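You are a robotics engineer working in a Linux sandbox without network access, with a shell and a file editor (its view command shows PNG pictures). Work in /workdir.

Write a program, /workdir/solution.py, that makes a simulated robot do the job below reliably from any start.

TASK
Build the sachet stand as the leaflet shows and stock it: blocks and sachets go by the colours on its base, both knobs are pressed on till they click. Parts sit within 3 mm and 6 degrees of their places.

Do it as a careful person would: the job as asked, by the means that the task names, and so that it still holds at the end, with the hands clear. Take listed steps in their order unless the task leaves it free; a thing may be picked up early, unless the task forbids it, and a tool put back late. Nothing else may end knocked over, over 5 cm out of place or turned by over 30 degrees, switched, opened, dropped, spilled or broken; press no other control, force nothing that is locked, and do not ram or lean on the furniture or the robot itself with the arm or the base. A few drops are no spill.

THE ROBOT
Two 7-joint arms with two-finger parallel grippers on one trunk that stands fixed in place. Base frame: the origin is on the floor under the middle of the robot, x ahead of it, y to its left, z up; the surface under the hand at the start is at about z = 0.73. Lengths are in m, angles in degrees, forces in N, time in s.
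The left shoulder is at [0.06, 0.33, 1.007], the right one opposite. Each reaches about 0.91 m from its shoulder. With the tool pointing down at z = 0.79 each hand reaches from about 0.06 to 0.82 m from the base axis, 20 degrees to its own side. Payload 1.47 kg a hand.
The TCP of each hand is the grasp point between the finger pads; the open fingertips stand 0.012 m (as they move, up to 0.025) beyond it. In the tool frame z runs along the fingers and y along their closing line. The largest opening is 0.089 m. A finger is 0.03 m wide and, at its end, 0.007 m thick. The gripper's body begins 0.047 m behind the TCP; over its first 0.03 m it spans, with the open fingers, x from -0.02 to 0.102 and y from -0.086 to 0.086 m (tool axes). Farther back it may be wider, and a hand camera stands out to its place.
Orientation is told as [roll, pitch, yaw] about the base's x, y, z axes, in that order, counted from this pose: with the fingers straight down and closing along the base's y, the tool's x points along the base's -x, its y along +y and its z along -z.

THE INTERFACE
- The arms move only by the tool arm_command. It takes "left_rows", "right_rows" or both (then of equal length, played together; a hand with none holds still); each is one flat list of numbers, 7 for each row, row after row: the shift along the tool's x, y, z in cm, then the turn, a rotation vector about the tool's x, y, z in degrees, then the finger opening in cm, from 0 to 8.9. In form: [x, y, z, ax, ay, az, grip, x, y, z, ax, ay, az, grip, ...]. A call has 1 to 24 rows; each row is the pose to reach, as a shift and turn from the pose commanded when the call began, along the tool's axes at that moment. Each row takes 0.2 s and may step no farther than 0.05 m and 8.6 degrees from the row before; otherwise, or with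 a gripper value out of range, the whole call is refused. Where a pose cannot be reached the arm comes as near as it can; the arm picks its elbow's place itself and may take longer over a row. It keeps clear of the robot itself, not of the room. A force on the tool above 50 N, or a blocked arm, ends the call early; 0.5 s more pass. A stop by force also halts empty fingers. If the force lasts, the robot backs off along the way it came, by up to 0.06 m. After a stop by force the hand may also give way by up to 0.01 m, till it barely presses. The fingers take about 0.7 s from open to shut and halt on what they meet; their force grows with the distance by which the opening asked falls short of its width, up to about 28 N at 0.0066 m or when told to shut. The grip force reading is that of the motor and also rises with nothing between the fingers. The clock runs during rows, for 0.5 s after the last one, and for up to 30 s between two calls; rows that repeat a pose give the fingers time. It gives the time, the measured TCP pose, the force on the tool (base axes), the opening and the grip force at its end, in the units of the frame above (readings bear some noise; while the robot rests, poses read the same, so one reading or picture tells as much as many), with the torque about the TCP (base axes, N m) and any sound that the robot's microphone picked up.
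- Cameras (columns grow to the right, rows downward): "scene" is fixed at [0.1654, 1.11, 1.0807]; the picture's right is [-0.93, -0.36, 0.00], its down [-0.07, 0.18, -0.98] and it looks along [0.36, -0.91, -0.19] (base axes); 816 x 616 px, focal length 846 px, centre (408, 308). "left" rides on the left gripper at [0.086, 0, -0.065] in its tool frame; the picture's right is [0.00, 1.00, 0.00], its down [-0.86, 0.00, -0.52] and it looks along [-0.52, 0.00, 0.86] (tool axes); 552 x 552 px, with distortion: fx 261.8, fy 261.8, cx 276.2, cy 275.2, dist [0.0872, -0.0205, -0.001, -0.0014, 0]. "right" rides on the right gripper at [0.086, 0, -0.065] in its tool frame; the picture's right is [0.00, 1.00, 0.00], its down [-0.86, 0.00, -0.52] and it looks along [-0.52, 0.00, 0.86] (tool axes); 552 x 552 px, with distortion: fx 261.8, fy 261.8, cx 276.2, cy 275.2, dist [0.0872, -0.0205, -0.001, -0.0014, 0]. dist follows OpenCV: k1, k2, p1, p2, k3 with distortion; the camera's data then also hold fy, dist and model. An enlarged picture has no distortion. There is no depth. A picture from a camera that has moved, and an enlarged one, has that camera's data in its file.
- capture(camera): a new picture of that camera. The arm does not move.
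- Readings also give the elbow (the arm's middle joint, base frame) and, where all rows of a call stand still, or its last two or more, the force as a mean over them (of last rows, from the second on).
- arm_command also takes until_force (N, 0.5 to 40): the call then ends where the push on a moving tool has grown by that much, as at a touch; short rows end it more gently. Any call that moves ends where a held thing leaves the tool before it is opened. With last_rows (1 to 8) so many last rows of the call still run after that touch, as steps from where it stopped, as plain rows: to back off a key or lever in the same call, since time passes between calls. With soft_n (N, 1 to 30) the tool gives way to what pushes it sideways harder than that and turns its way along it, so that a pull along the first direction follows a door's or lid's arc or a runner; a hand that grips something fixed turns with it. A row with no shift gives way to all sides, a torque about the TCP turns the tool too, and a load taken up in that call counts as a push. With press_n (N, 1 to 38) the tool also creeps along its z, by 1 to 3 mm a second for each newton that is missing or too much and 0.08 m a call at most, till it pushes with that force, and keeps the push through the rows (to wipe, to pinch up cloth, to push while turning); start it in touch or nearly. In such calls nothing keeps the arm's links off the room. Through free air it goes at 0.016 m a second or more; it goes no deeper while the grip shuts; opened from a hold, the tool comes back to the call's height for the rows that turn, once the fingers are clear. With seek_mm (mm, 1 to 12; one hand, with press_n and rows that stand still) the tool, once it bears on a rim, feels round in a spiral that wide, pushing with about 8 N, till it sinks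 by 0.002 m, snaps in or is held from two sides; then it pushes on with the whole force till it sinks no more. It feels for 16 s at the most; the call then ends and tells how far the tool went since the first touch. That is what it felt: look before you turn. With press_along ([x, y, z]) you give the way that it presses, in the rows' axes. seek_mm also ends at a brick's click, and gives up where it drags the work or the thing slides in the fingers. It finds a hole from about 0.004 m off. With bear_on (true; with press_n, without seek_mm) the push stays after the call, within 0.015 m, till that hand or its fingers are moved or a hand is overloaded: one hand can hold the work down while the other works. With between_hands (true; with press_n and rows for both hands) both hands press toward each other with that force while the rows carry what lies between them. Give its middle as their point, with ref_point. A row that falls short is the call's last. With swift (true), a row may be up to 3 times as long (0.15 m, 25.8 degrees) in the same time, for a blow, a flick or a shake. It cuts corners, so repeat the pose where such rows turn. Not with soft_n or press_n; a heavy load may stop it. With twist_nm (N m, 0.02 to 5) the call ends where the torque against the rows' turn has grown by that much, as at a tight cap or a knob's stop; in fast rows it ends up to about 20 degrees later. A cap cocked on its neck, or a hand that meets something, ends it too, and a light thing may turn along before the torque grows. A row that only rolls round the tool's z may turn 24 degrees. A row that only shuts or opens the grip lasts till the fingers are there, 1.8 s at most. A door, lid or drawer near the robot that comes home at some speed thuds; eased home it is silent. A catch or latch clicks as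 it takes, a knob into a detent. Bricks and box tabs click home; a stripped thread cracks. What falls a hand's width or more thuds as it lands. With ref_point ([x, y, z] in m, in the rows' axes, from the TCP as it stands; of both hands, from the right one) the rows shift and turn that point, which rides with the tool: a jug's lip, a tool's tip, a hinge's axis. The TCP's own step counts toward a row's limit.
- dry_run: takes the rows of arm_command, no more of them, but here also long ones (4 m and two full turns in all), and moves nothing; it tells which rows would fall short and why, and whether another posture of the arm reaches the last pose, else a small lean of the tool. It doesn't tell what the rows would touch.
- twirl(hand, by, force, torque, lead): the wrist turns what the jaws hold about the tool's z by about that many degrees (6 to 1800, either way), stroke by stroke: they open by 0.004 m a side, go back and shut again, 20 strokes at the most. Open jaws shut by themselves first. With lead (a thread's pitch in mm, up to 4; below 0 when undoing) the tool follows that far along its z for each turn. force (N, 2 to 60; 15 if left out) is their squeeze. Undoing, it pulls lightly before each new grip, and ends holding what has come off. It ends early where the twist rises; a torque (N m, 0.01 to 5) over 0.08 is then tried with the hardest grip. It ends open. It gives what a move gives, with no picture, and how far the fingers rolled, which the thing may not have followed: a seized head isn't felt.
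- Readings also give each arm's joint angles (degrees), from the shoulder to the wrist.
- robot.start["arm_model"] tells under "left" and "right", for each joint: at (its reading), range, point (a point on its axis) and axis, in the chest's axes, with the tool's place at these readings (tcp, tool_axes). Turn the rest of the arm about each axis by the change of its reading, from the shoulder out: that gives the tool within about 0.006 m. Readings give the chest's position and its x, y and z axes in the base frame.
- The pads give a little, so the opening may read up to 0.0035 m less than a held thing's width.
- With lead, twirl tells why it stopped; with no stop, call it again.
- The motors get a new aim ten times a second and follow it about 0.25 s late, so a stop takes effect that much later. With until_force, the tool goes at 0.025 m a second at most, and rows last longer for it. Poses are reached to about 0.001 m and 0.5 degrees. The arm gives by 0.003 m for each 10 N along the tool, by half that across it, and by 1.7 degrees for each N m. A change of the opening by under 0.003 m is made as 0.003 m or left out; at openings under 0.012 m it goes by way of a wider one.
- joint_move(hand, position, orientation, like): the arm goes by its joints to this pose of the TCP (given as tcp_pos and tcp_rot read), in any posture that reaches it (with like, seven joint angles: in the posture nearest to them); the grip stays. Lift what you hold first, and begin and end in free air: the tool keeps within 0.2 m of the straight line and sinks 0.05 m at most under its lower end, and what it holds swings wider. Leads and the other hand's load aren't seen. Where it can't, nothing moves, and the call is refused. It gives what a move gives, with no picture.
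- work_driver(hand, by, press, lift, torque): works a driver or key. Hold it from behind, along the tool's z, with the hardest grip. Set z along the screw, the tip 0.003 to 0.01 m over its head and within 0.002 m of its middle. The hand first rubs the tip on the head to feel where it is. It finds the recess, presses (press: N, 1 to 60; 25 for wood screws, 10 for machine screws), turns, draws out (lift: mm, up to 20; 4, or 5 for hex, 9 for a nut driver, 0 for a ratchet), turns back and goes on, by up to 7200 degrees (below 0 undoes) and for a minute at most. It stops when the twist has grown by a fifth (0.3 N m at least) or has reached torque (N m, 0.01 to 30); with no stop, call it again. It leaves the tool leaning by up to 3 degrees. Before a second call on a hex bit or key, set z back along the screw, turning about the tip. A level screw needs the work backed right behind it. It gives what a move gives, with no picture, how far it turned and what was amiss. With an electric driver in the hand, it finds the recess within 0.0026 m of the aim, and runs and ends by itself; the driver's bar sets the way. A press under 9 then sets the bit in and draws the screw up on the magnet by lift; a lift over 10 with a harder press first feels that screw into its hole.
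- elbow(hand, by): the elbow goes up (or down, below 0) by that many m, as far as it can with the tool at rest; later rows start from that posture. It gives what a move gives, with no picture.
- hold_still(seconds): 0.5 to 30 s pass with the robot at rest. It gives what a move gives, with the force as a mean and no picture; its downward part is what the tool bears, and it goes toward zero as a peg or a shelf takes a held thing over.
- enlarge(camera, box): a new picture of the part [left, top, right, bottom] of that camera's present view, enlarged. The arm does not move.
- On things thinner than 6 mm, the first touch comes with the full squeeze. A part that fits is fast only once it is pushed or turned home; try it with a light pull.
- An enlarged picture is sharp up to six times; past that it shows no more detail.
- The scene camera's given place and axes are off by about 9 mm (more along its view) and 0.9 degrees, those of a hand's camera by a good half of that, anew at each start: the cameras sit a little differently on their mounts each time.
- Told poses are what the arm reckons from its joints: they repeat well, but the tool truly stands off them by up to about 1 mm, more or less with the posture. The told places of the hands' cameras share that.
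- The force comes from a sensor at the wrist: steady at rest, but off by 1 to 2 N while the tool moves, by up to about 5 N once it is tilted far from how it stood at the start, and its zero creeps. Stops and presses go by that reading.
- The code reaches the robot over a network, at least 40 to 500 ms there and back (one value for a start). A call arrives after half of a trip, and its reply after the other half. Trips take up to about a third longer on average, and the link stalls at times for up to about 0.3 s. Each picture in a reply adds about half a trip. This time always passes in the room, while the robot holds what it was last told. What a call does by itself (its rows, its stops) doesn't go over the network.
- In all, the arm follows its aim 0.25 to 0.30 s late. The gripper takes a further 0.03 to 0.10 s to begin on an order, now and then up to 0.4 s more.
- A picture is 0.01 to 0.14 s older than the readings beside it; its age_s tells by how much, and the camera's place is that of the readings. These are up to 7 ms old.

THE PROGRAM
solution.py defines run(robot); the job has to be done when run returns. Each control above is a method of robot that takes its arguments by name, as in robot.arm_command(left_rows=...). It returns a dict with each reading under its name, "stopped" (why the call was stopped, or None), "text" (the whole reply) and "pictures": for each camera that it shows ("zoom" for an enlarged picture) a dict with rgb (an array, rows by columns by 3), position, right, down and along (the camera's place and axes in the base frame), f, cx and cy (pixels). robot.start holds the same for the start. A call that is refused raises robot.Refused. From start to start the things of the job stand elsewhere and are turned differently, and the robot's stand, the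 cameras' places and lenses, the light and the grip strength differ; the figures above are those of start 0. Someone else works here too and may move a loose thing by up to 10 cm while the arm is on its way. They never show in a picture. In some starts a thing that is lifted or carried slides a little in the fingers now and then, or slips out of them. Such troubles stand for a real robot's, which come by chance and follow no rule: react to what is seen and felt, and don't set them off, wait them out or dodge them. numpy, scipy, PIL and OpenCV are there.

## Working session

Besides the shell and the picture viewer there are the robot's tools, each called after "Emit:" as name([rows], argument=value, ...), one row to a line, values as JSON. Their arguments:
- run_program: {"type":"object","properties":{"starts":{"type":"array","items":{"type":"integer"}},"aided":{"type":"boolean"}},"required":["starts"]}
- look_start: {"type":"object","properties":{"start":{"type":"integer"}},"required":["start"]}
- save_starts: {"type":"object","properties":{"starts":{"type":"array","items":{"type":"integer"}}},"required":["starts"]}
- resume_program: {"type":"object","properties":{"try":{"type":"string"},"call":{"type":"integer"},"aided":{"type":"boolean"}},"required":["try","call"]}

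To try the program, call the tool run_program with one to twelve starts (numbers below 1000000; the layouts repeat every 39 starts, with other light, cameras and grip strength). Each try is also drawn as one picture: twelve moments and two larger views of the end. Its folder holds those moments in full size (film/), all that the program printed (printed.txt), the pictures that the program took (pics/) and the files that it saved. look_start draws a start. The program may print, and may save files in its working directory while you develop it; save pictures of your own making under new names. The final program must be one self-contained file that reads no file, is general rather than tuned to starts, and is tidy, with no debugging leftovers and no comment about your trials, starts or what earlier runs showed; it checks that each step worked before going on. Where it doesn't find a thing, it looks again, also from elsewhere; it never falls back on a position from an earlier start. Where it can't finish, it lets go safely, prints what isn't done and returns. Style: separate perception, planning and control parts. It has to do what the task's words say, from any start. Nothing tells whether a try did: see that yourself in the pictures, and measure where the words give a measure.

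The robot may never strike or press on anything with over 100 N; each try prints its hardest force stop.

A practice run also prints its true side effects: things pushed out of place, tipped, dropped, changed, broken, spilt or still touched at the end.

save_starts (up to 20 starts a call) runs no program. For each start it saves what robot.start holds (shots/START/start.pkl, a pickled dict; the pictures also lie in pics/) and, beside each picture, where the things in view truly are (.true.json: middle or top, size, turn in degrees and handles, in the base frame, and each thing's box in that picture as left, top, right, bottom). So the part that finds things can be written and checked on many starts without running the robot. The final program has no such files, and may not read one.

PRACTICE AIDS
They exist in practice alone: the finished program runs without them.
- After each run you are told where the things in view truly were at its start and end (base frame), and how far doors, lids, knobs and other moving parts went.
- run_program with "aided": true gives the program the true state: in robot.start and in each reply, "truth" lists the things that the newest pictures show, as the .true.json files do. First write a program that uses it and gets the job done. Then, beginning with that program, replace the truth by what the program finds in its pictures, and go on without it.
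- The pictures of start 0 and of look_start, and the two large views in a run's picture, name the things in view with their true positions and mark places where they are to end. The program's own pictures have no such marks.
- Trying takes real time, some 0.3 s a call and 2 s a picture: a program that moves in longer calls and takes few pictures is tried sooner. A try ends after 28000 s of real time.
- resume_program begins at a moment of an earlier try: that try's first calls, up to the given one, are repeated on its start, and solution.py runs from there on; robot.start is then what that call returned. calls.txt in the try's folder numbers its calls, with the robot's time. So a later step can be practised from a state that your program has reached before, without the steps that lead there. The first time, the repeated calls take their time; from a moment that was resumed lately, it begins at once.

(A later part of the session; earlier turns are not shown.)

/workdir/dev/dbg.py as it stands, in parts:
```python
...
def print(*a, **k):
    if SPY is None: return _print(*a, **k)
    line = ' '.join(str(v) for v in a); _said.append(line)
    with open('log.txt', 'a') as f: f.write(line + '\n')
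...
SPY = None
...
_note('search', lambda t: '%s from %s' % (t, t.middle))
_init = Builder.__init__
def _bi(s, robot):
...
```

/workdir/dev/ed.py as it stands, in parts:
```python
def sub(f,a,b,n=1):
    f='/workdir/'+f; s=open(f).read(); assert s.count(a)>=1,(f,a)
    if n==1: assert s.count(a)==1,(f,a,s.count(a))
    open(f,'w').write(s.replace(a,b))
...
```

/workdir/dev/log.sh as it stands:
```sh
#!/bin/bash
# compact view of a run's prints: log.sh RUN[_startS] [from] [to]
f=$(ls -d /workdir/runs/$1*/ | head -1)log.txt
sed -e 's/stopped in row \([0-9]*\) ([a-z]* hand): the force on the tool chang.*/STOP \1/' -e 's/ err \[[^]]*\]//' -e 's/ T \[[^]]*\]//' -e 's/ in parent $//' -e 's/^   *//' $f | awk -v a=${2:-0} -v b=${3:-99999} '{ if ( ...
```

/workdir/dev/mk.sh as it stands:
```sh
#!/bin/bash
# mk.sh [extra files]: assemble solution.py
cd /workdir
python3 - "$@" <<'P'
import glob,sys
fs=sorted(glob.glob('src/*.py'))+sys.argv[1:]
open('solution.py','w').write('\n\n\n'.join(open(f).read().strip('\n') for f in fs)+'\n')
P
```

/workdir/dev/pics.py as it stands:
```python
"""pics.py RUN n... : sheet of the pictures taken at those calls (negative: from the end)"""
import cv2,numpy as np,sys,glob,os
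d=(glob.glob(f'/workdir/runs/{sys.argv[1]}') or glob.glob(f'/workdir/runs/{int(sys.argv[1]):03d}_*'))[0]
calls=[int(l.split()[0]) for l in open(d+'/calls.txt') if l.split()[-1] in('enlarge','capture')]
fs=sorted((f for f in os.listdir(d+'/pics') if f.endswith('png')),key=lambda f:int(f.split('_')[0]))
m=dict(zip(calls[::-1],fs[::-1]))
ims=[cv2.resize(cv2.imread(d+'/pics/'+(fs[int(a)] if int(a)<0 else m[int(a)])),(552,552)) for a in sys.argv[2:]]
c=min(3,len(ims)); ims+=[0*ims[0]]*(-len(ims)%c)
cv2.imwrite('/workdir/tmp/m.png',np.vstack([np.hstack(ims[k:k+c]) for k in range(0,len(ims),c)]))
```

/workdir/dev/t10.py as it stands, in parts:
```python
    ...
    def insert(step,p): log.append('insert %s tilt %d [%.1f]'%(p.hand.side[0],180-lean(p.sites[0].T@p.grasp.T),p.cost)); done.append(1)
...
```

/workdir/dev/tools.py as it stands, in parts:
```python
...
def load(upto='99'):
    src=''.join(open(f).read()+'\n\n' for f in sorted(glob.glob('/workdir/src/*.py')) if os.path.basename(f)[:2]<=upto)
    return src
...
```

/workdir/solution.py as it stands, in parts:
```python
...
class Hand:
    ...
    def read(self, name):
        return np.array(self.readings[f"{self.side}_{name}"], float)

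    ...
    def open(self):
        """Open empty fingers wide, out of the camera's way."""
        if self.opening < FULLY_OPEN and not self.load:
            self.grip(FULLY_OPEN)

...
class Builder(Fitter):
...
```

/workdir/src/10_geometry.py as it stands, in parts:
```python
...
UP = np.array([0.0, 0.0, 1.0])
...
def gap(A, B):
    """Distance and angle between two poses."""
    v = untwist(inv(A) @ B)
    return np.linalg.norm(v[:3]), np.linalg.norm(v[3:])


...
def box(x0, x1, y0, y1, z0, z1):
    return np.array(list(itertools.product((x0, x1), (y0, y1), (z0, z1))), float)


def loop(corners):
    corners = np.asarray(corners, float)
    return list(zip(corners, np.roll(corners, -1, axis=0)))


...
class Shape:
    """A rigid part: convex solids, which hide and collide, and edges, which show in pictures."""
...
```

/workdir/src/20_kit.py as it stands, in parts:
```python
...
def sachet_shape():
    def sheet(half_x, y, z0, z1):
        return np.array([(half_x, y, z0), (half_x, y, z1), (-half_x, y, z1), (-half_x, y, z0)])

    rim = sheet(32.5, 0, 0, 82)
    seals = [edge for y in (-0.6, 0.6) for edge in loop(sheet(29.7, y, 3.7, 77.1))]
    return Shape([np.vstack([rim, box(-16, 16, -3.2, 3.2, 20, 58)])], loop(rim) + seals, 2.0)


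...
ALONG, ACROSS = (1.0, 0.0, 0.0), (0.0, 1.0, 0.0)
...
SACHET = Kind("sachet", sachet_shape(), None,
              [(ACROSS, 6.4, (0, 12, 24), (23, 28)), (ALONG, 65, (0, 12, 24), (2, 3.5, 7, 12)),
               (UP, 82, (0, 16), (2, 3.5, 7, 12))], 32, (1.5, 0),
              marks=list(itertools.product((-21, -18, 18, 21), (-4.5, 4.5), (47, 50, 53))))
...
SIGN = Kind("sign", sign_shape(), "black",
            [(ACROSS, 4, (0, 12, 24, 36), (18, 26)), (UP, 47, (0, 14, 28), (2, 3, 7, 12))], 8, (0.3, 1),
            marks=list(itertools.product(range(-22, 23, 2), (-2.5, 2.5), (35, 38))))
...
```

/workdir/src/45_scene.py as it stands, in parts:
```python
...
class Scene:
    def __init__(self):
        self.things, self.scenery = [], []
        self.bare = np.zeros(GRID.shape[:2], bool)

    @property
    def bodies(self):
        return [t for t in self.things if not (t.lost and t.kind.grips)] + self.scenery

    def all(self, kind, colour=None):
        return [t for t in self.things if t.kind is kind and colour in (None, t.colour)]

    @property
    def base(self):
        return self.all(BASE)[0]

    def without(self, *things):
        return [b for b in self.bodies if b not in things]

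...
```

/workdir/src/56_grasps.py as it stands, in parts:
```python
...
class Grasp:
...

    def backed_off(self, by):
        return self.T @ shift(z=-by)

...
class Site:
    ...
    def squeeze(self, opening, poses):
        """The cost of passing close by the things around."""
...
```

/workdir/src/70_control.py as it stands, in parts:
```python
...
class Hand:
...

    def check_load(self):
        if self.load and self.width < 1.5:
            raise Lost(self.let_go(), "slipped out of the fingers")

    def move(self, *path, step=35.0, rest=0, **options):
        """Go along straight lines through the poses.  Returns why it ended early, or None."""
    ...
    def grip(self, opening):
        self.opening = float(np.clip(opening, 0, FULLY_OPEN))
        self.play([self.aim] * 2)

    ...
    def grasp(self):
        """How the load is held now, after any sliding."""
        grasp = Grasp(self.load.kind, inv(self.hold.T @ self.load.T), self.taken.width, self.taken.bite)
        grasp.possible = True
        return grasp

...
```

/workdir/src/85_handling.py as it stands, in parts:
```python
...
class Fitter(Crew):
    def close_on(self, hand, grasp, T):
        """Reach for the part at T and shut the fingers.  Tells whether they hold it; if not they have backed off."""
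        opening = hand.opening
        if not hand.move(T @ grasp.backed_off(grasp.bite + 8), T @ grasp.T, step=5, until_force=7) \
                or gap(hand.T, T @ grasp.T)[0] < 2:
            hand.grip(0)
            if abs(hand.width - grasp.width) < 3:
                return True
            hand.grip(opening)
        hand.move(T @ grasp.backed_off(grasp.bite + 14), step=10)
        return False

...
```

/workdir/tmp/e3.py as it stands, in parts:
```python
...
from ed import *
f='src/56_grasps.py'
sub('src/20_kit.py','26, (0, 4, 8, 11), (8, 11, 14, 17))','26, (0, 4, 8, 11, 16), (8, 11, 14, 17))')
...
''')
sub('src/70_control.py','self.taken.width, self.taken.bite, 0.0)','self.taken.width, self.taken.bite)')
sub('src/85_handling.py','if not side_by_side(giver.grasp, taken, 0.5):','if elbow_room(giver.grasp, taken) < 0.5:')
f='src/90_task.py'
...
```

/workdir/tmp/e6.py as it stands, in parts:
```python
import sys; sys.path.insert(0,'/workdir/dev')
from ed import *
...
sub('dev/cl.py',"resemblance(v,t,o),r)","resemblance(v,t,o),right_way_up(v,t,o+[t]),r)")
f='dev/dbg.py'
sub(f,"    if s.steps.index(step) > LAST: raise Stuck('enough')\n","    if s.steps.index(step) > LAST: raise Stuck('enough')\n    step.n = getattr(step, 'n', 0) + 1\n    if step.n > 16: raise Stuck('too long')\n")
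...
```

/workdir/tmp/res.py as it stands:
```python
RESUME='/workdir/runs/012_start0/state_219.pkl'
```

```bash
cd /workdir; ./py dev/pics.py 022_start0 132 134 158 160; cat dev/explib.py | head -60; cat dev/e7.py | head -40
```

```text
import numpy as np, pickle, time, os
from scipy.spatial.transform import Rotation as Rot
R0=np.diag([-1.,1,-1])
def rpy2R(r): return Rot.from_euler('xyz',r,degrees=True).as_matrix()@R0
def R2rpy(R): return Rot.from_matrix(R@R0).as_euler('xyz',degrees=True)
class Arm:
    def __init__(s,robot,name):
        s.r=robot;s.n=name;s.last=robot.start
        s.sync(); s.grip=min(8.9,robot.start[name+'_grip_width']*100)
    def meas(s): return np.array(s.last[s.n+'_tcp_pos']),rpy2R(s.last[s.n+'_tcp_rot'])
    def sync(s): s.p,s.R=s.meas()
    def go(s,p=None,R=None,grip=None,step=0.04,astep=8,hold=0,minrows=1,**kw):
        p=s.p if p is None else np.array(p,float)
        R=s.R if R is None else (rpy2R(R) if np.ndim(R)==1 else R)
        if grip is not None: s.grip=grip
        while True:
            d=s.R.T@(p-s.p); rv=Rot.from_matrix(s.R.T@R).as_rotvec(degrees=True)
            n=max(minrows,int(np.ceil(max(np.linalg.norm(d)/step,np.linalg.norm(rv)/astep))))
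            m=min(n,24-hold)
            rows=[]
            for i in range(1,m+1): rows+=list(d*100*i/n)+list(rv*i/n)+[s.grip]
            rows+=rows[-7:]*hold
            t=time.time()
            r=getattr(s.r,'arm_command')(**{s.n+'_rows':[float(x) for x in rows]},**kw)
            s.last=r
            s.p=s.p+s.R@d*m/n; s.R=s.R@Rot.from_rotvec(rv*m/n,degrees=True).as_matrix()
            if r['stopped']:
                print('STOP',r['stopped']); s.sync(); break
            if m==n: break
        print(s.n,'t',r['time'],'cmd',s.p.round(4),R2rpy(s.R).round(2),'got',r[s.n+'_tcp_pos'],r[s.n+'_tcp_rot'],'F',r[s.n+'_wrist_force'],'w',r[s.n+'_grip_width'],r[s.n+'_grasp_force'],'pics',list(r['pictures']),'real %.1f'%(time.time()-t))
        return r
LOG=[]
CAM=np.array([0.086,0,-0.065])
def shot(robot,arm,tag,pts=None,half=None,box=None):
    """full picture, or enlarged about world points"""
    if pts is None and box is None:
        r=robot.capture(camera=arm.n); pic=r['pictures'][arm.n]
    else:
        if box is None:
            p,R=arm.meas()
            c=p+R@CAM; ax=np.array([[0,1,0],[-.856,0,-.517],[-.517,0,.856]])@R.T
            q=(np.atleast_2d(pts)-c)@ax.T; n=q[:,:2]/q[:,2:]; r2=(n**2).sum(1,keepdims=True)
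            uv=n*(1+.0872*r2-.0205*r2**2)*261.8+276
            lo,hi=uv.min(0)-8,uv.max(0)+8
            if half: lo,hi=(lo+hi)/2-half,(lo+hi)/2+half
            box=[int(np.clip(v,0,552)) for v in (*lo,*hi)]
        r=robot.enlarge(camera=arm.n,box=box); pic=r['pictures']['zoom']
    LOG.append(dict(tag=tag,hand=arm.n,pic=pic,box=box,read={k:v for k,v in arm.last.items() if k not in('pictures','text')}))
    return pic
def aim(target,dist,rpy,off=0):
    """tcp position such that the camera sees target 'off' degrees above its axis"""
    R=rpy2R(rpy); a=np.radians(31.1-off)
    d=R@np.array([-np.sin(a),0,np.cos(a)])
    return np.array(target)-d*dist-R@CAM
def save(): pickle.dump(LOG,open('log.pkl','wb'))
def run(robot):
  try:
    H=[Hand(robot,'left'),Hand(robot,'right')]
    for h in H:
        T=h.aim.copy(); T[2,3]=max(T[2,3],1040); h.move(T)
    H[1].reading=H[0].reading=H[1].reading
    for h,sg in zip(H,(1,-1)):
        sw(h,aimat((600,sg*210,730),440,180,25,6))
    for h in H:
        h.reading=H[1].reading
        shot(h,'survey')
    LOG.append(dict(tag='truth',truth=robot.start.get('truth')))
  finally: save()
```

View /workdir/tmp/m.png

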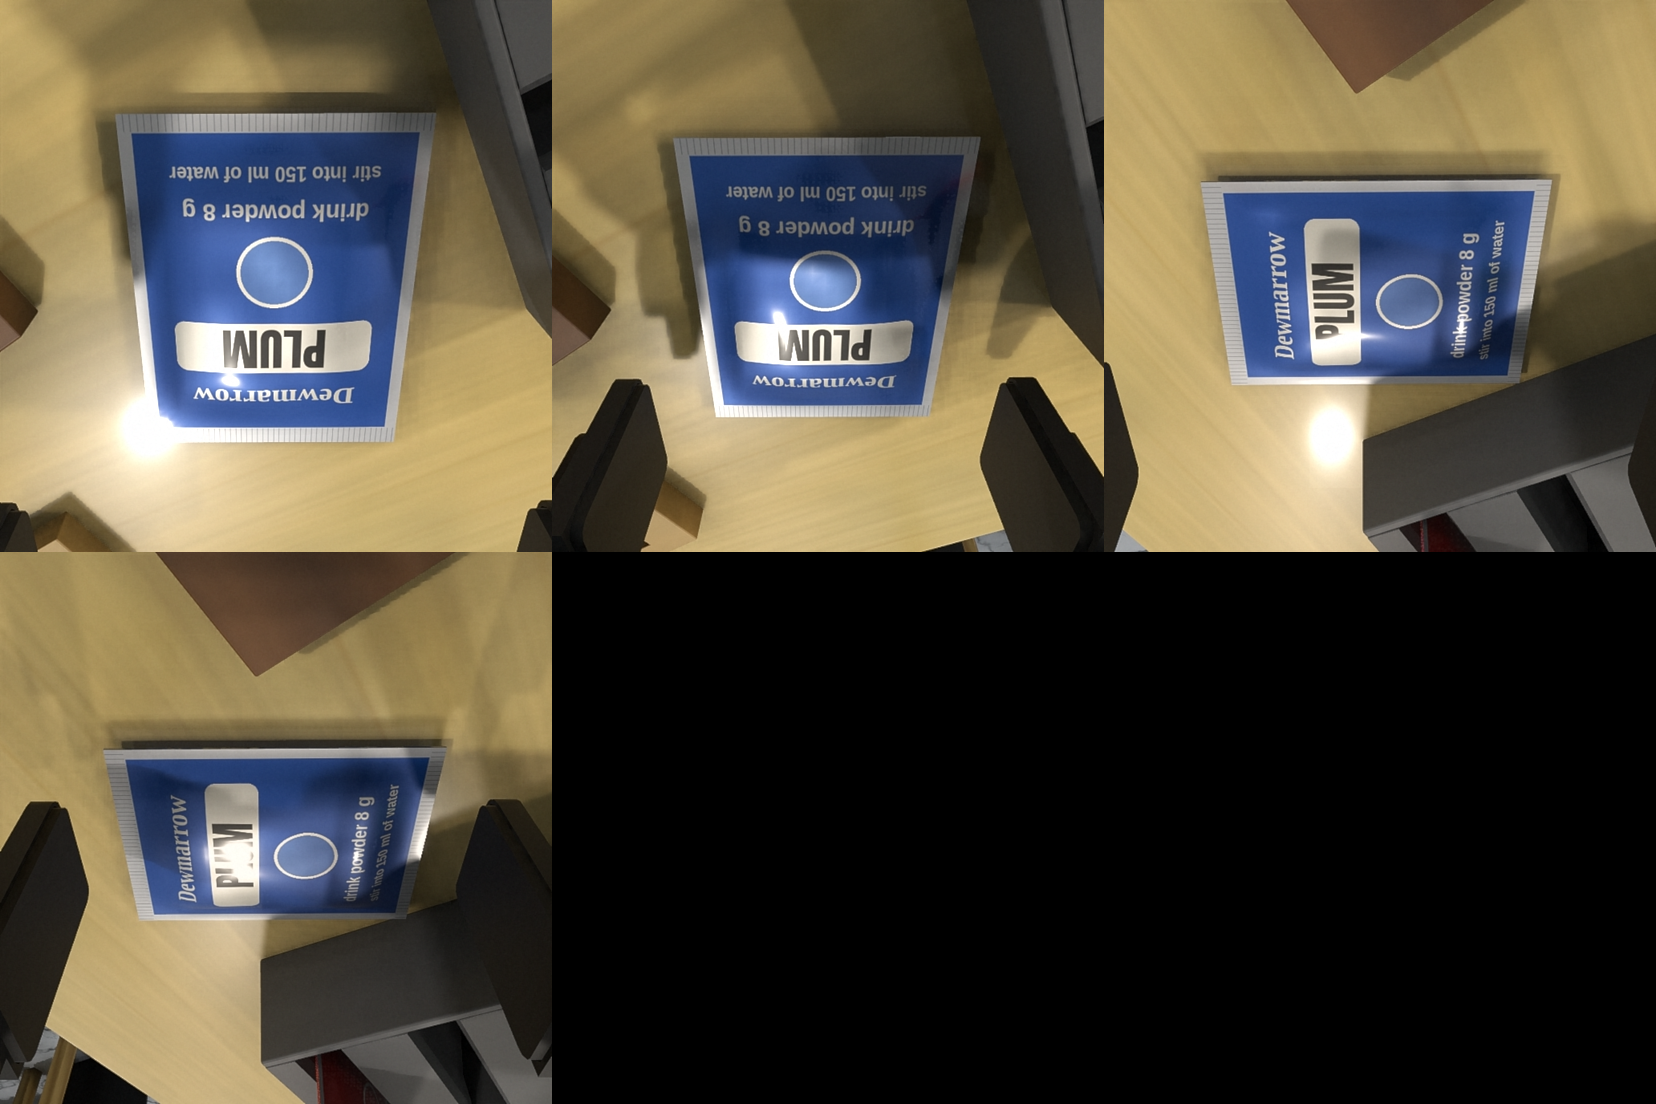

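```bash
cd /workdir; python3 - <<'P'
import re
s=open('dev/dbg.py').read()
s=s.replace("_init = Builder.__init__","""_grip = Hand.grip
def _gr(s, opening):
    _grip(s, opening)
    if SPY and not opening: print('   #%d shut w %.1f f %s F' % (SPY.n, s.width, s.read('grasp_force')), s.read('wrist_force'))
Hand.grip = _gr
_init = Builder.__init__""")
open('dev/dbg.py','w').write(s)
P
cat > dev/res.sh <<'E'
#!/bin/bash
# res.sh RUN CALL [startS] [extra python]: build solution.py for resuming
cd /workdir; d=$(ls -d runs/$(printf %03d $1)_*${3:-}); echo "RESUME='/workdir/$d/state_$(printf %03d $2).pkl'" > tmp/res.py; echo "${4:-}" >> tmp/res.py; dev/mk.sh dev/dbg.py tmp/res.py; basename $d
E
dev/res.sh 22 130 start0 "
_co = Builder.close_on
def _c(s, hand, grasp, T):
    r = _co(s, hand, grasp, T)
    s.nn = getattr(s, 'nn', 0) + 1
    if s.nn >= 2: raise Stuck('x')
    return r
Builder.close_on = _c
"
```

```text
022_start0
```

Emit:
resume_program(try="022_start0", call=130, aided=true)

```text
start 0: the program ran to its end; ended at 259 s after 34 calls; force stops 0; side effects: none; picture: runs/023_start0/film.png
truly, at the start (base frame, m): stand base middle [0.587, 0.039, 0.738], turned -83.0 degrees; end board middle [0.527, 0.272, 0.816], turned 0.0 degrees; side rail middle [0.595, 0.348, 0.755], turned 0.0 degrees; end board middle [0.663, 0.272, 0.816], turned 0.0 degrees; side rail middle [0.595, 0.31, 0.755], turned 0.0 degrees; top bar middle [0.459, 0.063, 0.736], turned -82.0 degrees; drinks sign middle [0.595, 0.234, 0.758], turned 0.0 degrees; sachet block middle [0.716, -0.056, 0.748], turned 6.0 degrees; lime sachet middle [0.58, -0.235, 0.775], turned -90.0 degrees; lime sachet middle [0.682, -0.235, 0.775], turned -90.0 degrees;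 sachet block middle [0.455, -0.145, 0.748], turned -12.0 degrees; cherry sachet middle [0.509, -0.235, 0.775], turned -90.0 degrees; cherry sachet middle [0.611, -0.235, 0.775], turned -90.0 degrees; sachet block middle [0.644, -0.151, 0.748], turned -3.0 degrees; plum sachet middle [0.543, -0.235, 0.775], turned -90.0 degrees; plum sachet middle [0.645, -0.235, 0.775], turned -90.0 degrees
truly, at the end (base frame, m): stand base middle [0.587, 0.039, 0.738], turned -83.0 degrees; end board middle [0.527, 0.272, 0.816], turned 0.0 degrees; side rail middle [0.595, 0.348, 0.755], turned 0.0 degrees; end board middle [0.663, 0.272, 0.816], turned 0.0 degrees; side rail middle [0.595, 0.31, 0.755], turned 0.0 degrees; top bar middle [0.459, 0.063, 0.736], turned -82.0 degrees; drinks sign middle [0.595, 0.234, 0.758], turned 0.0 degrees; sachet block middle [0.579, 0.105, 0.759], turned 8.0 degrees; lime sachet middle [0.58, -0.235, 0.775], turned -90.0 degrees; lime sachet middle [0.682, -0.235, 0.775], turned -90.0 degrees; sachet block middle [0.587, 0.039, 0.759], turned 8.0 degrees; cherry sachet middle [0.509, -0.235, 0.775], turned -90.0 degrees; cherry sachet middle [0.611, -0.235, 0.775], turned -90.0 degrees; sachet block middle [0.596, -0.026, 0.759], turned 8.0 degrees; plum sachet middle [0.527, -0.144, 0.735], turned -117.0 degrees; plum sachet middle [0.645, -0.235, 0.775], turned -90.0 degrees
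the blue sachet was not between the fingers; <run_path>.Stuck: x; END calls 164 sim 259.3 real 48 waiting 28 | fitted 0
```

```bash
cd /workdir; dev/log.sh 023 | grep -E "shut|==|#1[0-9][0-9] "; python3 - <<'P'
import json,glob
f=glob.glob('/workdir/shots/0/pics/*scene*.true.json')[0]
for t in json.load(open(f)): 
    if isinstance(t,dict): print({k:v for k,v in t.items() if k!='box'})
P
```

```text
== #130 0s blue sachet right tilt 0 w65 bite 4 at (0 -16 65) z(0.00 1.00 -0.00) open 83 cost 9.6 sites 1 (7.3s)
#135 211s r [ 504.4 -133.5  750.4] F [-0.3, 0.5, -0.2] w 0.0828  
#136 shut w 46.4 f 24.2 F [-1.8 -2.7  7.2]
-- #138 216s search blue sachet from [ 525.9  -144.62  735.06] (0.0s)
== #156 235s blue sachet right tilt 0 w82 bite 4 at (16 -11 41) z(0.00 1.00 0.00) open 89 cost 10.2 sites 1 (6.9s)
#161 254s r [ 533.4 -131.   744.8] F [-0.4, -0.3, 0.1] w 0.0888  
#162 shut w 59.2 f 24.1 F [-2.8 -0.1 14.1]
```

```bash
cd /workdir; dev/res.sh 22 130 start0 "
def _c(s, hand, grasp, T):
    hand.move(T @ grasp.backed_off(grasp.bite + 8), T @ grasp.T, step=5, until_force=7)
    for w in (70, 66, 62, 58):
        hand.grip(w); print('   ask', w, hand.width, hand.read('grasp_force'), hand.read('wrist_force'))
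    hand.move(raised(hand.aim, 40), step=5); print('   up', hand.width, hand.read('grasp_force'), hand.read('wrist_force'))
    for w in (58, 54, 50, 0):
        hand.grip(w); print('   ask', w, hand.width, hand.read('grasp_force'), hand.read('wrist_force'))
        s.look(hand, apply(raised(T, 40), 1.2 * SACHET.shape.corners))
    raise Stuck('x')
Builder.close_on = _c
"
```

```text
022_start0
```

Emit:
resume_program(try="022_start0", call=130, aided=true)

```text
start 0: the program ran to its end; ended at 224 s after 18 calls; force stops 0; side effects: none; picture: runs/024_start0/film.png
truly, at the start (base frame, m): stand base middle [0.587, 0.039, 0.738], turned -83.0 degrees; end board middle [0.527, 0.272, 0.816], turned 0.0 degrees; side rail middle [0.595, 0.348, 0.755], turned 0.0 degrees; end board middle [0.663, 0.272, 0.816], turned 0.0 degrees; side rail middle [0.595, 0.31, 0.755], turned 0.0 degrees; top bar middle [0.459, 0.063, 0.736], turned -82.0 degrees; drinks sign middle [0.595, 0.234, 0.758], turned 0.0 degrees; sachet block middle [0.716, -0.056, 0.748], turned 6.0 degrees; lime sachet middle [0.58, -0.235, 0.775], turned -90.0 degrees; lime sachet middle [0.682, -0.235, 0.775], turned -90.0 degrees; sachet block middle [0.455, -0.145, 0.748], turned -12.0 degrees; cherry sachet middle [0.509, -0.235, 0.775], turned -90.0 degrees; cherry sachet middle [0.611, -0.235, 0.775], turned -90.0 degrees; sachet block middle [0.644, -0.151, 0.748], turned -3.0 degrees; plum sachet middle [0.543, -0.235, 0.775], turned -90.0 degrees; plum sachet middle [0.645, -0.235, 0.775], turned -90.0 degrees
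truly, at the end (base frame, m): stand base middle [0.587, 0.039, 0.738], turned -83.0 degrees; end board middle [0.527, 0.272, 0.816], turned 0.0 degrees; side rail middle [0.595, 0.348, 0.755], turned 0.0 degrees; end board middle [0.663, 0.272, 0.816], turned 0.0 degrees; side rail middle [0.595, 0.31, 0.755], turned 0.0 degrees; top bar middle [0.459, 0.063, 0.736], turned -82.0 degrees; drinks sign middle [0.595, 0.234, 0.758], turned 0.0 degrees; sachet block middle [0.579, 0.105, 0.759], turned 8.0 degrees; lime sachet middle [0.58, -0.235, 0.775], turned -90.0 degrees; lime sachet middle [0.682, -0.235, 0.775], turned -90.0 degrees; sachet block middle [0.587, 0.039, 0.759], turned 8.0 degrees; cherry sachet middle [0.509, -0.235, 0.775], turned -90.0 degrees; cherry sachet middle [0.611, -0.235, 0.775], turned -90.0 degrees; sachet block middle [0.596, -0.026, 0.759], turned 8.0 degrees; plum sachet middle [0.524, -0.143, 0.735], turned -118.0 degrees; plum sachet middle [0.645, -0.235, 0.775], turned -90.0 degrees
<run_path>.Stuck: x; END calls 148 sim 224.0 real 20 waiting 12 | fitted 0
```

```bash
cd /workdir; dev/log.sh 024 | grep -E "ask|up|shut"; ./py dev/pics.py 024_start0 -4 -3 -2 -1
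```

```text
ask 70 69.6 0.1 [-0.4  0.1  0. ]
ask 66 65.60000000000001 0.7 [-0.2 -0.3  0.9]
ask 62 62.4 1.7 [-0.7 -0.2  2. ]
ask 58 59.2 2.7 [-0.2 -0.4  1.1]
up 58.8 2.6 [-0.4  0.  -0.3]
ask 58 58.8 2.8 [-0.4  0.1 -0.4]
ask 54 54.0 0.1 [-0.5  0.1 -0.3]
ask 50 50.0 0.0 [-0.4  0.1 -0.3]
#147 shut w 0.0 f 20.6 F [-0.5  0.1 -0.3]
ask 0 0.0 20.6 [-0.5  0.1 -0.3]
```

View /workdir/tmp/m.png

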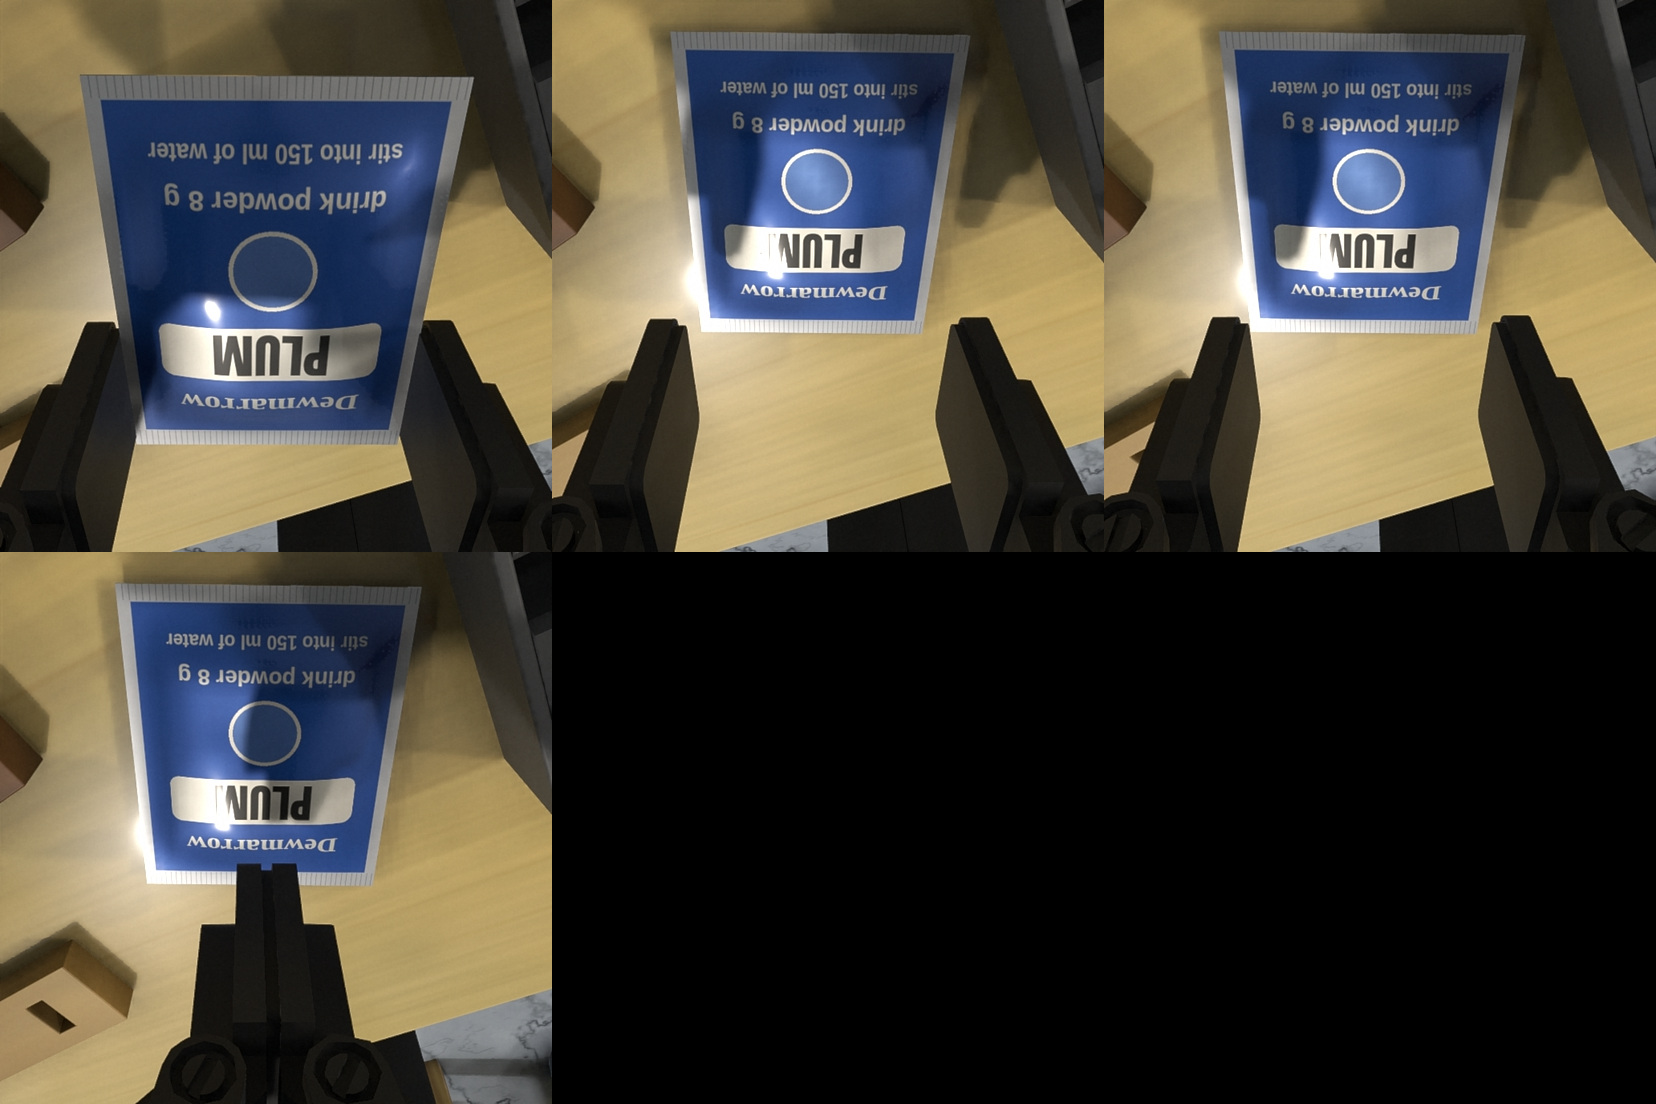

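```bash
cd /workdir; for d in runs/0{1,2}*; do if grep -qiE "slipped|left the tool|leaves|no longer" $d/log.txt $d/printed.txt 2>/dev/null; then echo "## $d"; grep -hiE "slipped|left the tool|no longer" $d/log.txt $d/printed.txt 2>/dev/null | cut -c1-200 | head -3; fi; done; ls runs | tr '\n' ' '
```

```text
## runs/019_start5
   #124 240s r [ 854.  -200.5  856. ] F [0.7, 1.0, 2.4] w 0.0 STOP 4 (right hand): the held thing left the tool; the commanded pose is now the measured  
<run_path>.Trouble: the right arm did not get there (stopped in row 4 (right hand): the held thing left the tool; the commanded pose is now the measured one)
## runs/020_start10
   #84 182s r [564.7 -90.2 841. ] F [-0.7, 0.0, -0.6] w 0.0 STOP 6 (right hand): the held thing left the tool; the commanded pose is now the measured  
<run_path>.Trouble: the right arm did not get there (stopped in row 6 (right hand): the held thing left the tool; the commanded pose is now the measured one)
## runs/020_start7
   #249 417s l [ 525.2  268.1 1010.6] F [-0.2, 0.1, -0.3] w 0.0 STOP 5 (left hand): the held thing left the tool; the commanded pose is now the measured o 
<run_path>.Trouble: the left arm did not get there (stopped in row 5 (left hand): the held thing left the tool; the commanded pose is now the measured one)
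<run_path>.Trouble: the left arm did not get there (stopped in row 5 (left hand): the held thing left the tool; END calls 249 sim 417.0 real 390 waiting 246 | fitted 9
## runs/024_start0
   #139 216s r [ 504.  -133.5  751.7] F [-0.2, -0.4, 1.1] w 0.0592 STOP 2 (right hand): the held thing left the tool; the commanded pose is now the measured  
   #143 221s r [ 504.2 -133.3  791.4] F [-0.5, 0.1, -0.3] w 0.054 STOP 2 (right hand): the held thing left the tool; the commanded pose is now the measured  
003_start0 004_start0 005_start0 006_start0 007_start0 008_start0 009_start0 010_start1 010_start10 010_start13 010_start2 010_start5 010_start8 011_start0 012_start0 013_start0 014_start0 015_start0 016_start0 017_start0 018_start0 018_start3 018_start4 018_start6 019_start2 019_start3 019_start4 019_start5 019_start6 020_start1 020_start10 020_start11 020_start12 020_start13 020_start2 020_start3 020_start5 020_start7 020_start9 021_start0 021_start4 022_start0 022_start4 022_start6 022_start8 023_start0 024_start0 
```

```bash
cd /workdir; cat dev/ed.py; cat > tmp/e.py <<'E'
import sys; sys.path.insert(0,'/workdir/dev')
from ed import *
sub('20_kit', "    return Shape([np.vstack([rim, box(-16, 16, -3.2, 3.2, 20, 58)])], loop(rim) + seals, 2.0)",
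 "    return Shape([np.vstack([rim, box(-16, 16, -3.2, 3.2, 20, 58), box(-5, 5, -4.4, 4.4, 35, 45)])], loop(rim) + seals, 2.0)")
sub('20_kit', "(ALONG, 65, (0, 12, 24), (2, 3.5, 7, 12)),\n               (UP, 82, (0, 16), (2, 3.5, 7, 12))]", "(ALONG, 65, (0, 12, 24), (3.5, 7, 12)),\n               (UP, 82, (0, 16), (3.5, 7, 12))]")
sub('20_kit', "(UP, 47, (0, 14, 28), (2, 3, 7, 12))", "(UP, 47, (0, 14, 28), (3, 7, 12))")
sub('56_grasps', """    def backed_off(self, by):""", """    @property
    def shut(self):
        \"\"\"The opening to ask for: a sachet's edges bear only a light squeeze.\"\"\"
        return self.width - 4 if self.kind is SACHET and self.width > 10 else 0

    def backed_off(self, by):""")
sub('70_control', """    def check_load(self):
        if self.load and self.width < 1.5:""", """    @property
    def holds(self):
        return self.width > 1.5 and self.read("grasp_force") > 0.5

    def check_load(self):
        if self.load and not self.holds:""")
sub('85_handling', """        opening = hand.opening
        if not hand.move(T @ grasp.backed_off(grasp.bite + 8), T @ grasp.T, step=5, until_force=7) \\
                or gap(hand.T, T @ grasp.T)[0] < 2:
            hand.grip(0)
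            if abs(hand.width - grasp.width) < 3:
                return True""", """        opening, goal = hand.opening, T @ grasp.backed_off(-0.8 if grasp.bite < 6 else 0)
        if not hand.move(T @ grasp.backed_off(grasp.bite + 8), goal, step=5, until_force=7) or gap(hand.T, goal)[0] < 2:
            hand.grip(grasp.shut)
            if hand.holds and -4.5 < hand.width - grasp.width < 3:
                return True""")
E
./py tmp/e.py; dev/res.sh 22 130 start0 "LAST=4"
```

```text
def sub(f,a,b,n=1):
    f='/workdir/'+f; s=open(f).read(); assert s.count(a)>=1,(f,a)
    if n==1: assert s.count(a)==1,(f,a,s.count(a))
    open(f,'w').write(s.replace(a,b))
def between(f,a,b,new):
    """replace from a (inclusive) up to b (exclusive; None: to the end)"""
    f='/workdir/'+f; s=open(f).read(); assert s.count(a)==1,(f,a,s.count(a)); i=s.index(a); j=len(s) if b is None else s.index(b,i+1)
    open(f,'w').write(s[:i]+new+s[j:])
022_start0Traceback (most recent call last):
  File "/workdir/tmp/e.py", line 3, in <module>
    sub('20_kit', "    return Shape([np.vstack([rim, box(-16, 16, -3.2, 3.2, 20, 58)])], loop(rim) + seals, 2.0)",
    ~~~^^^^^^^^^^^^^^^^^^^^^^^^^^^^^^^^^^^^^^^^^^^^^^^^^^^^^^^^^^^^^^^^^^^^^^^^^^^^^^^^^^^^^^^^^^^^^^^^^^^^^^^^^^^
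     "    return Shape([np.vstack([rim, box(-16, 16, -3.2, 3.2, 20, 58), box(-5, 5, -4.4, 4.4, 35, 45)])], loop(rim) + seals, 2.0)")
     ^^^^^^^^^^^^^^^^^^^^^^^^^^^^^^^^^^^^^^^^^^^^^^^^^^^^^^^^^^^^^^^^^^^^^^^^^^^^^^^^^^^^^^^^^^^^^^^^^^^^^^^^^^^^^^^^^^^^^^^^^^^^^^^
  File "/workdir/dev/ed.py", line 2, in sub
    f='/workdir/'+f; s=open(f).read(); assert s.count(a)>=1,(f,a)
                       ~~~~^^^
FileNotFoundError: [Errno 2] No such file or directory: '/workdir/20_kit'
```

Emit:
resume_program(try="022_start0", call=130, aided=true)

```text
start 0: the program ran to its end; ended at 496 s after 166 calls; force stops 0; side effects: none; picture: runs/025_start0/film.png
truly, at the start (base frame, m): stand base middle [0.587, 0.039, 0.738], turned -83.0 degrees; end board middle [0.527, 0.272, 0.816], turned 0.0 degrees; side rail middle [0.595, 0.348, 0.755], turned 0.0 degrees; end board middle [0.663, 0.272, 0.816], turned 0.0 degrees; side rail middle [0.595, 0.31, 0.755], turned 0.0 degrees; top bar middle [0.459, 0.063, 0.736], turned -82.0 degrees; drinks sign middle [0.595, 0.234, 0.758], turned 0.0 degrees; sachet block middle [0.716, -0.056, 0.748], turned 6.0 degrees; lime sachet middle [0.58, -0.235, 0.775], turned -90.0 degrees; lime sachet middle [0.682, -0.235, 0.775], turned -90.0 degrees; sachet block middle [0.455, -0.145, 0.748], turned -12.0 degrees; cherry sachet middle [0.509, -0.235, 0.775], turned -90.0 degrees; cherry sachet middle [0.611, -0.235, 0.775], turned -90.0 degrees; sachet block middle [0.644, -0.151, 0.748], turned -3.0 degrees; plum sachet middle [0.543, -0.235, 0.775], turned -90.0 degrees; plum sachet middle [0.645, -0.235, 0.775], turned -90.0 degrees
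truly, at the end (base frame, m): stand base middle [0.587, 0.039, 0.738], turned -83.0 degrees; end board middle [0.527, 0.272, 0.816], turned 0.0 degrees; side rail middle [0.595, 0.348, 0.755], turned 0.0 degrees; end board middle [0.663, 0.272, 0.816], turned 0.0 degrees; side rail middle [0.595, 0.31, 0.755], turned 0.0 degrees; top bar middle [0.459, 0.063, 0.736], turned -82.0 degrees; drinks sign middle [0.595, 0.234, 0.758], turned 0.0 degrees; sachet block middle [0.579, 0.105, 0.759], turned 8.0 degrees; lime sachet middle [0.58, -0.235, 0.775], turned -90.0 degrees; lime sachet middle [0.682, -0.235, 0.775], turned -90.0 degrees; sachet block middle [0.587, 0.039, 0.759], turned 8.0 degrees; cherry sachet middle [0.509, -0.235, 0.775], turned -90.0 degrees; cherry sachet middle [0.611, -0.235, 0.775], turned -90.0 degrees; sachet block middle [0.596, -0.026, 0.759], turned 8.0 degrees; plum sachet middle [0.528, -0.145, 0.735], turned -118.0 degrees; plum sachet middle [0.645, -0.235, 0.775], turned -90.0 degrees
the blue sachet was not between the fingers; the blue sachet was not between the fingers; the blue sachet was not between the fingers; the blue sachet was not between the fingers; the blue sachet was not between the fingers; the blue sachet was not between the fingers; the blue sachet was not between the fingers; <run_path>.Stuck: too long; END calls 296 sim 495.8 real 210 waiting 128 | fitted 0
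```

```bash
cd /workdir; dev/log.sh 025 | head -70
```

```text
== #130 0s blue sachet right tilt 0 w65 bite 4 at (0 -16 65) z(0.00 1.00 -0.00) open 83 cost 9.6 sites 1 (7.5s)
fit_132_locate 0.1s blue_sachet:280/0.95 True
at (562.5 -163.0 735.1 | -79.7 -49.3 48.9)
fit_134_locate 0.1s blue_sachet:280/1.00 True
at (562.3 -163.1 735.0 | -79.8 -49.2 48.9)
#135 211s r [ 504.3 -133.8  749.8] F [-0.4, 0.3, 0.0] w 0.0828  
#136 shut w 46.4 f 24.8 F [-1.5 -2.7  7.9]
the blue sachet was not between the fingers
-- #138 216s search blue sachet from [ 525.7  -144.56  735.05] (0.0s)
fit_156_recover 6.0s  True
truth [('plum sachet', [526.0, -145.0, 735.0], {'yaw': -117.0, 'tilt': 90, 'foot_top_z': [0.73, 0.739]})] middle [ 526.45 -144.29  735.51]
at (562.9 -163.1 735.4 | -79.9 -48.9 48.7)
== #156 236s blue sachet right tilt 0 w82 bite 4 at (16 -11 41) z(0.00 1.00 0.00) open 89 cost 10.2 sites 1 (7.1s)
fit_158_locate 0.0s blue_sachet:280/1.00 True
at (562.4 -163.6 735.1 | -79.9 -48.9 48.7)
fit_160_locate 0.0s blue_sachet:280/1.00 True
at (562.4 -163.4 734.8 | -79.9 -48.9 48.7)
#161 256s r [ 532.7 -130.6  744.9] F [-0.2, 0.0, 0.0] w 0.0888  
#162 shut w 61.6 f 22.5 F [-5.6 -0.1 12.8]
the blue sachet was not between the fingers
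-- #164 261s search blue sachet from [ 525.96 -144.64  734.93] (0.0s)
fit_181_recover 5.2s  True
truth [('plum sachet', [525.0, -142.0, 735.0], {'yaw': -117.0, 'tilt': 90, 'foot_top_z': [0.73, 0.739]})] middle [ 526.05 -141.9   735.37]
at (562.6 -160.5 735.3 | -79.8 -49.1 49.0)
== #181 278s blue sachet left tilt 0 w82 bite 4 at (16 -11 41) z(0.00 1.00 0.00) open 89 cost 10.5 sites 1 (6.9s)
fit_184_locate 0.0s blue_sachet:280/1.00 True
at (562.0 -159.9 734.9 | -79.8 -49.1 49.0)
fit_186_locate 0.0s blue_sachet:280/0.99 True
at (561.8 -159.9 734.7 | -79.8 -49.1 49.0)
#187 304s l [ 531.9 -128.4  746.5] F [-0.4, 0.0, 0.3] w 0.0888  
#188 shut w 58.8 f 22.5 F [-2.   1.4  9.3]
the blue sachet was not between the fingers
-- #190 309s search blue sachet from [ 525.24 -141.31  734.79] (0.0s)
fit_209_recover 5.1s  True
truth [('plum sachet', [525.0, -143.0, 735.0], {'yaw': -117.0, 'tilt': 90, 'foot_top_z': [0.73, 0.739]})] middle [ 525.89 -142.77  735.28]
at (562.4 -161.4 735.2 | -79.9 -48.9 49.0)
== #209 335s blue sachet right tilt 0 w65 bite 2 at (0 -17 65) z(0.00 1.00 -0.00) open 83 cost 10.7 sites 1 (6.4s)
fit_211_locate 0.0s blue_sachet:280/1.00 True
at (561.9 -162.1 734.9 | -79.9 -48.9 49.0)
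fit_213_locate 0.0s blue_sachet:280/1.00 True
at (562.1 -162.4 734.7 | -79.9 -48.9 49.0)
#214 355s r [ 504.1 -132.7  751.1] F [-0.3, 0.2, -0.1] w 0.0824  
#215 shut w 46.4 f 23.8 F [-2.6 -0.9  6.9]
the blue sachet was not between the fingers
-- #217 360s search blue sachet from [ 525.61 -143.75  734.76] (0.0s)
fit_236_recover 5.2s  True
truth [('plum sachet', [527.0, -144.0, 735.0], {'yaw': -118.0, 'tilt': 90, 'foot_top_z': [0.73, 0.739]})] middle [ 527.45 -143.86  735.33]
at (563.8 -162.8 735.3 | -80.0 -48.7 48.5)
== #236 382s blue sachet right tilt 0 w65 bite 4 at (0 -16 65) z(0.00 1.00 -0.00) open 83 cost 11.1 sites 1 (6.1s)
fit_238_locate 0.0s blue_sachet:280/0.95 True
at (563.2 -162.8 735.2 | -80.0 -48.7 48.5)
fit_240_locate 0.0s blue_sachet:280/1.00 True
at (563.3 -163.0 735.0 | -80.0 -48.7 48.5)
#241 400s r [ 505.1 -133.1  749.9] F [-0.4, -0.1, -0.2] w 0.0828  
#242 shut w 46.0 f 25.9 F [-2.7 -2.6  6.7]
the blue sachet was not between the fingers
-- #244 404s search blue sachet from [ 526.95 -144.07  735.02] (0.0s)
fit_262_recover 5.7s  True
truth [('plum sachet', [527.0, -145.0, 735.0], {'yaw': -118.0, 'tilt': 90, 'foot_top_z': [0.73, 0.739]})] middle [ 527.76 -145.02  735.12]
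at (563.8 -164.5 735.0 | -80.3 -47.9 47.9)
== #262 424s blue sachet right tilt 0 w82 bite 4 at (16 -11 41) z(0.00 1.00 0.00) open 89 cost 11.7 sites 1 (6.6s)
fit_264_locate 0.0s blue_sachet:280/1.00 True
at (563.3 -165.1 734.9 | -80.3 -47.9 47.9)
fit_266_locate 0.0s blue_sachet:280/1.00 True
at (563.1 -165.1 734.9 | -80.3 -47.9 47.9)
#267 443s r [ 534.4 -131.6  745.9] F [-0.4, -0.3, 0.1] w 0.0884  
#268 shut w 59.2 f 24.3 F [-1.5  0.9 11. ]
the blue sachet was not between the fingers
-- #270 448s search blue sachet from [ 527.04 -145.61  734.96] (0.0s)
fit_287_recover 5.2s  True
```

```bash
cd /workdir; sed -i "s#f='/workdir/'+f;#f='/workdir/'+(f if '/' in f else f'src/{f}.py');#" dev/ed.py; ./py tmp/e.py && dev/res.sh 22 130 start0 "LAST=3" && grep -c "grasp.shut" solution.py
```

```text
022_start0
1
```

Emit:
resume_program(try="022_start0", call=130, aided=true)

```text
start 0: the program ran to its end; ended at 259 s after 37 calls; force stops 0; side effects: none; picture: runs/026_start0/film.png
truly, at the start (base frame, m): stand base middle [0.587, 0.039, 0.738], turned -83.0 degrees; end board middle [0.527, 0.272, 0.816], turned 0.0 degrees; side rail middle [0.595, 0.348, 0.755], turned 0.0 degrees; end board middle [0.663, 0.272, 0.816], turned 0.0 degrees; side rail middle [0.595, 0.31, 0.755], turned 0.0 degrees; top bar middle [0.459, 0.063, 0.736], turned -82.0 degrees; drinks sign middle [0.595, 0.234, 0.758], turned 0.0 degrees; sachet block middle [0.716, -0.056, 0.748], turned 6.0 degrees; lime sachet middle [0.58, -0.235, 0.775], turned -90.0 degrees; lime sachet middle [0.682, -0.235, 0.775], turned -90.0 degrees; sachet block middle [0.455, -0.145, 0.748], turned -12.0 degrees; cherry sachet middle [0.509, -0.235, 0.775], turned -90.0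 degrees; cherry sachet middle [0.611, -0.235, 0.775], turned -90.0 degrees; sachet block middle [0.644, -0.151, 0.748], turned -3.0 degrees; plum sachet middle [0.543, -0.235, 0.775], turned -90.0 degrees; plum sachet middle [0.645, -0.235, 0.775], turned -90.0 degrees
truly, at the end (base frame, m): stand base middle [0.587, 0.039, 0.738], turned -83.0 degrees; end board middle [0.527, 0.272, 0.816], turned 0.0 degrees; side rail middle [0.595, 0.348, 0.755], turned 0.0 degrees; end board middle [0.663, 0.272, 0.816], turned 0.0 degrees; side rail middle [0.595, 0.31, 0.755], turned 0.0 degrees; top bar middle [0.459, 0.063, 0.736], turned -82.0 degrees; drinks sign middle [0.595, 0.234, 0.758], turned 0.0 degrees; sachet block middle [0.579, 0.105, 0.759], turned 8.0 degrees; lime sachet middle [0.58, -0.235, 0.775], turned -90.0 degrees; lime sachet middle [0.682, -0.235, 0.775], turned -90.0 degrees; sachet block middle [0.587, 0.039, 0.759], turned 8.0 degrees; cherry sachet middle [0.509, -0.235, 0.775], turned -90.0 degrees; cherry sachet middle [0.611, -0.235, 0.775], turned -90.0 degrees; sachet block middle [0.596, -0.027, 0.759], turned 8.0 degrees; plum sachet middle [0.594, -0.012, 0.786], turned -172.0 degrees; plum sachet middle [0.645, -0.235, 0.775], turned -90.0 degrees
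<run_path>.Stuck: enough; END calls 167 sim 259.0 real 49 waiting 38 | fitted 1
```

```bash
cd /workdir; dev/log.sh 026 | head -50
```

```text
== #130 0s blue sachet right tilt 0 w65 bite 4 at (0 -16 65) z(0.00 1.00 -0.00) open 83 cost 9.6 sites 1 (6.9s)
fit_132_locate 0.1s blue_sachet:280/0.95 True
at (562.5 -162.9 735.0 | -79.7 -49.3 48.9)
fit_134_locate 0.0s blue_sachet:280/1.00 True
at (562.3 -163.1 735.0 | -79.8 -49.3 48.9)
#135 211s r [ 504.5 -134.1  749.3] F [-0.4, 0.3, 0.4] w 0.0828  
#137 214s r [ 504.3 -134.1  784.9] F [-0.5, -0.1, -0.4] w 0.0612  
-- #137 214s hand_over right gives w65 bite 4 at (0 -16 65) z(0.00 1.00 -0.00), taken w6 bite 28 at (0 0 79) z(-0.00 0.00 -1.00) at (458.0 -45.0 980.8 | -43.7 -28.1 -11.5) (0.1s)
fit_143_gauge 0.4s blue_sachet:353/0.86 True
hold (-1.0 -1.8 1.8 | 0.6 -0.9 0.4) drift (-0.0 0.1 0.6 | 0.0 0.0 0.0)
fit_146_gauge 1.6s blue_sachet:366/0.82 True
hold (-1.0 -1.8 1.8 | 0.9 -0.9 0.4) drift (0.0 0.3 0.4 | 0.1 0.2 0.0)
#147 234s l [ 430.6   11.8 1031.1] F [0.1, 1.2, -0.2] w 0.0208  
#148 shut w 6.4 f 27.6 F [0.  0.6 0.2]
-- #152 243s insert left tilt 0 open/drop (18.4, 0) cost 0.3 (0.0s)
fit_156_measure 0.8s base:577/0.79 blue_sachet:614/0.95 red_block:769/0.99 green_block:477/1.00 blue_block:887/0.97 True
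miss (-1.4 -0.5 56.7 | -0.2 -0.3 -0.1) hold (-1.8 -0.4 0.0 | -0.3 0.3 -0.0) drift (0.3 0.1 0.1 | -0.0 0.0 -0.0) (0.4 0.2 0.4 | -0.0 -0.0 -0.0) base (587.7 39.3 730.0 | 0.0 0.0 97.4)
#157 249s l [595.  -14.2 860.9] F [-0.3, -0.2, 0.3] w 0.0064  
fit_161_measure 1.0s base:859/0.84 blue_sachet:756/0.96 red_block:956/0.98 green_block:477/1.00 blue_block:1072/0.91 True
miss (-0.3 0.1 36.0 | 0.2 -0.1 -0.2) hold (-2.2 -0.4 0.3 | -0.2 0.4 -0.0) drift (0.5 0.1 -0.0 | -0.1 -0.1 -0.0) (0.4 0.4 0.2 | -0.0 0.0 -0.0) base (587.5 39.2 730.0 | 0.0 0.0 97.4)
#162 256s l [595.6 -13.6 825.3] F [-0.9, 0.2, 1.2] w 0.0064 STOP 22  
low (0.4 0.6 0.4 | 0.2 -0.1 -0.2)
fit_167_inspect 0.5s base:710/0.82 blue_sachet:419/0.98 red_block:686/0.97 green_block:469/0.99 blue_block:850/0.92 True
at (594.6 -12.3 744.9 | -1.3 -0.2 7.7) in parent (-51.9 -0.4 14.9 | -1.1 1.0 -89.7)
fitted: blue sachet
Traceback (most recent call last):
File "solution.py", line 2606, in run
b.build(); b.stand_clear()
~~~~~~~^^
File "solution.py", line 2431, in build
self.carry_out(step)
~~~~~~~~~~~~~~^^^^^^
File "solution.py", line 2418, in carry_out
self.advance(step)
~~~~~~~~~~~~^^^^^^
File "solution.py", line 2546, in _a
if s.steps.index(step) > LAST: raise Stuck('enough')
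^^^^^^^^^^^^^^^^^^^^^
<run_path>.Stuck: enough
END calls 167 sim 259.0 real 49 waiting 38
```

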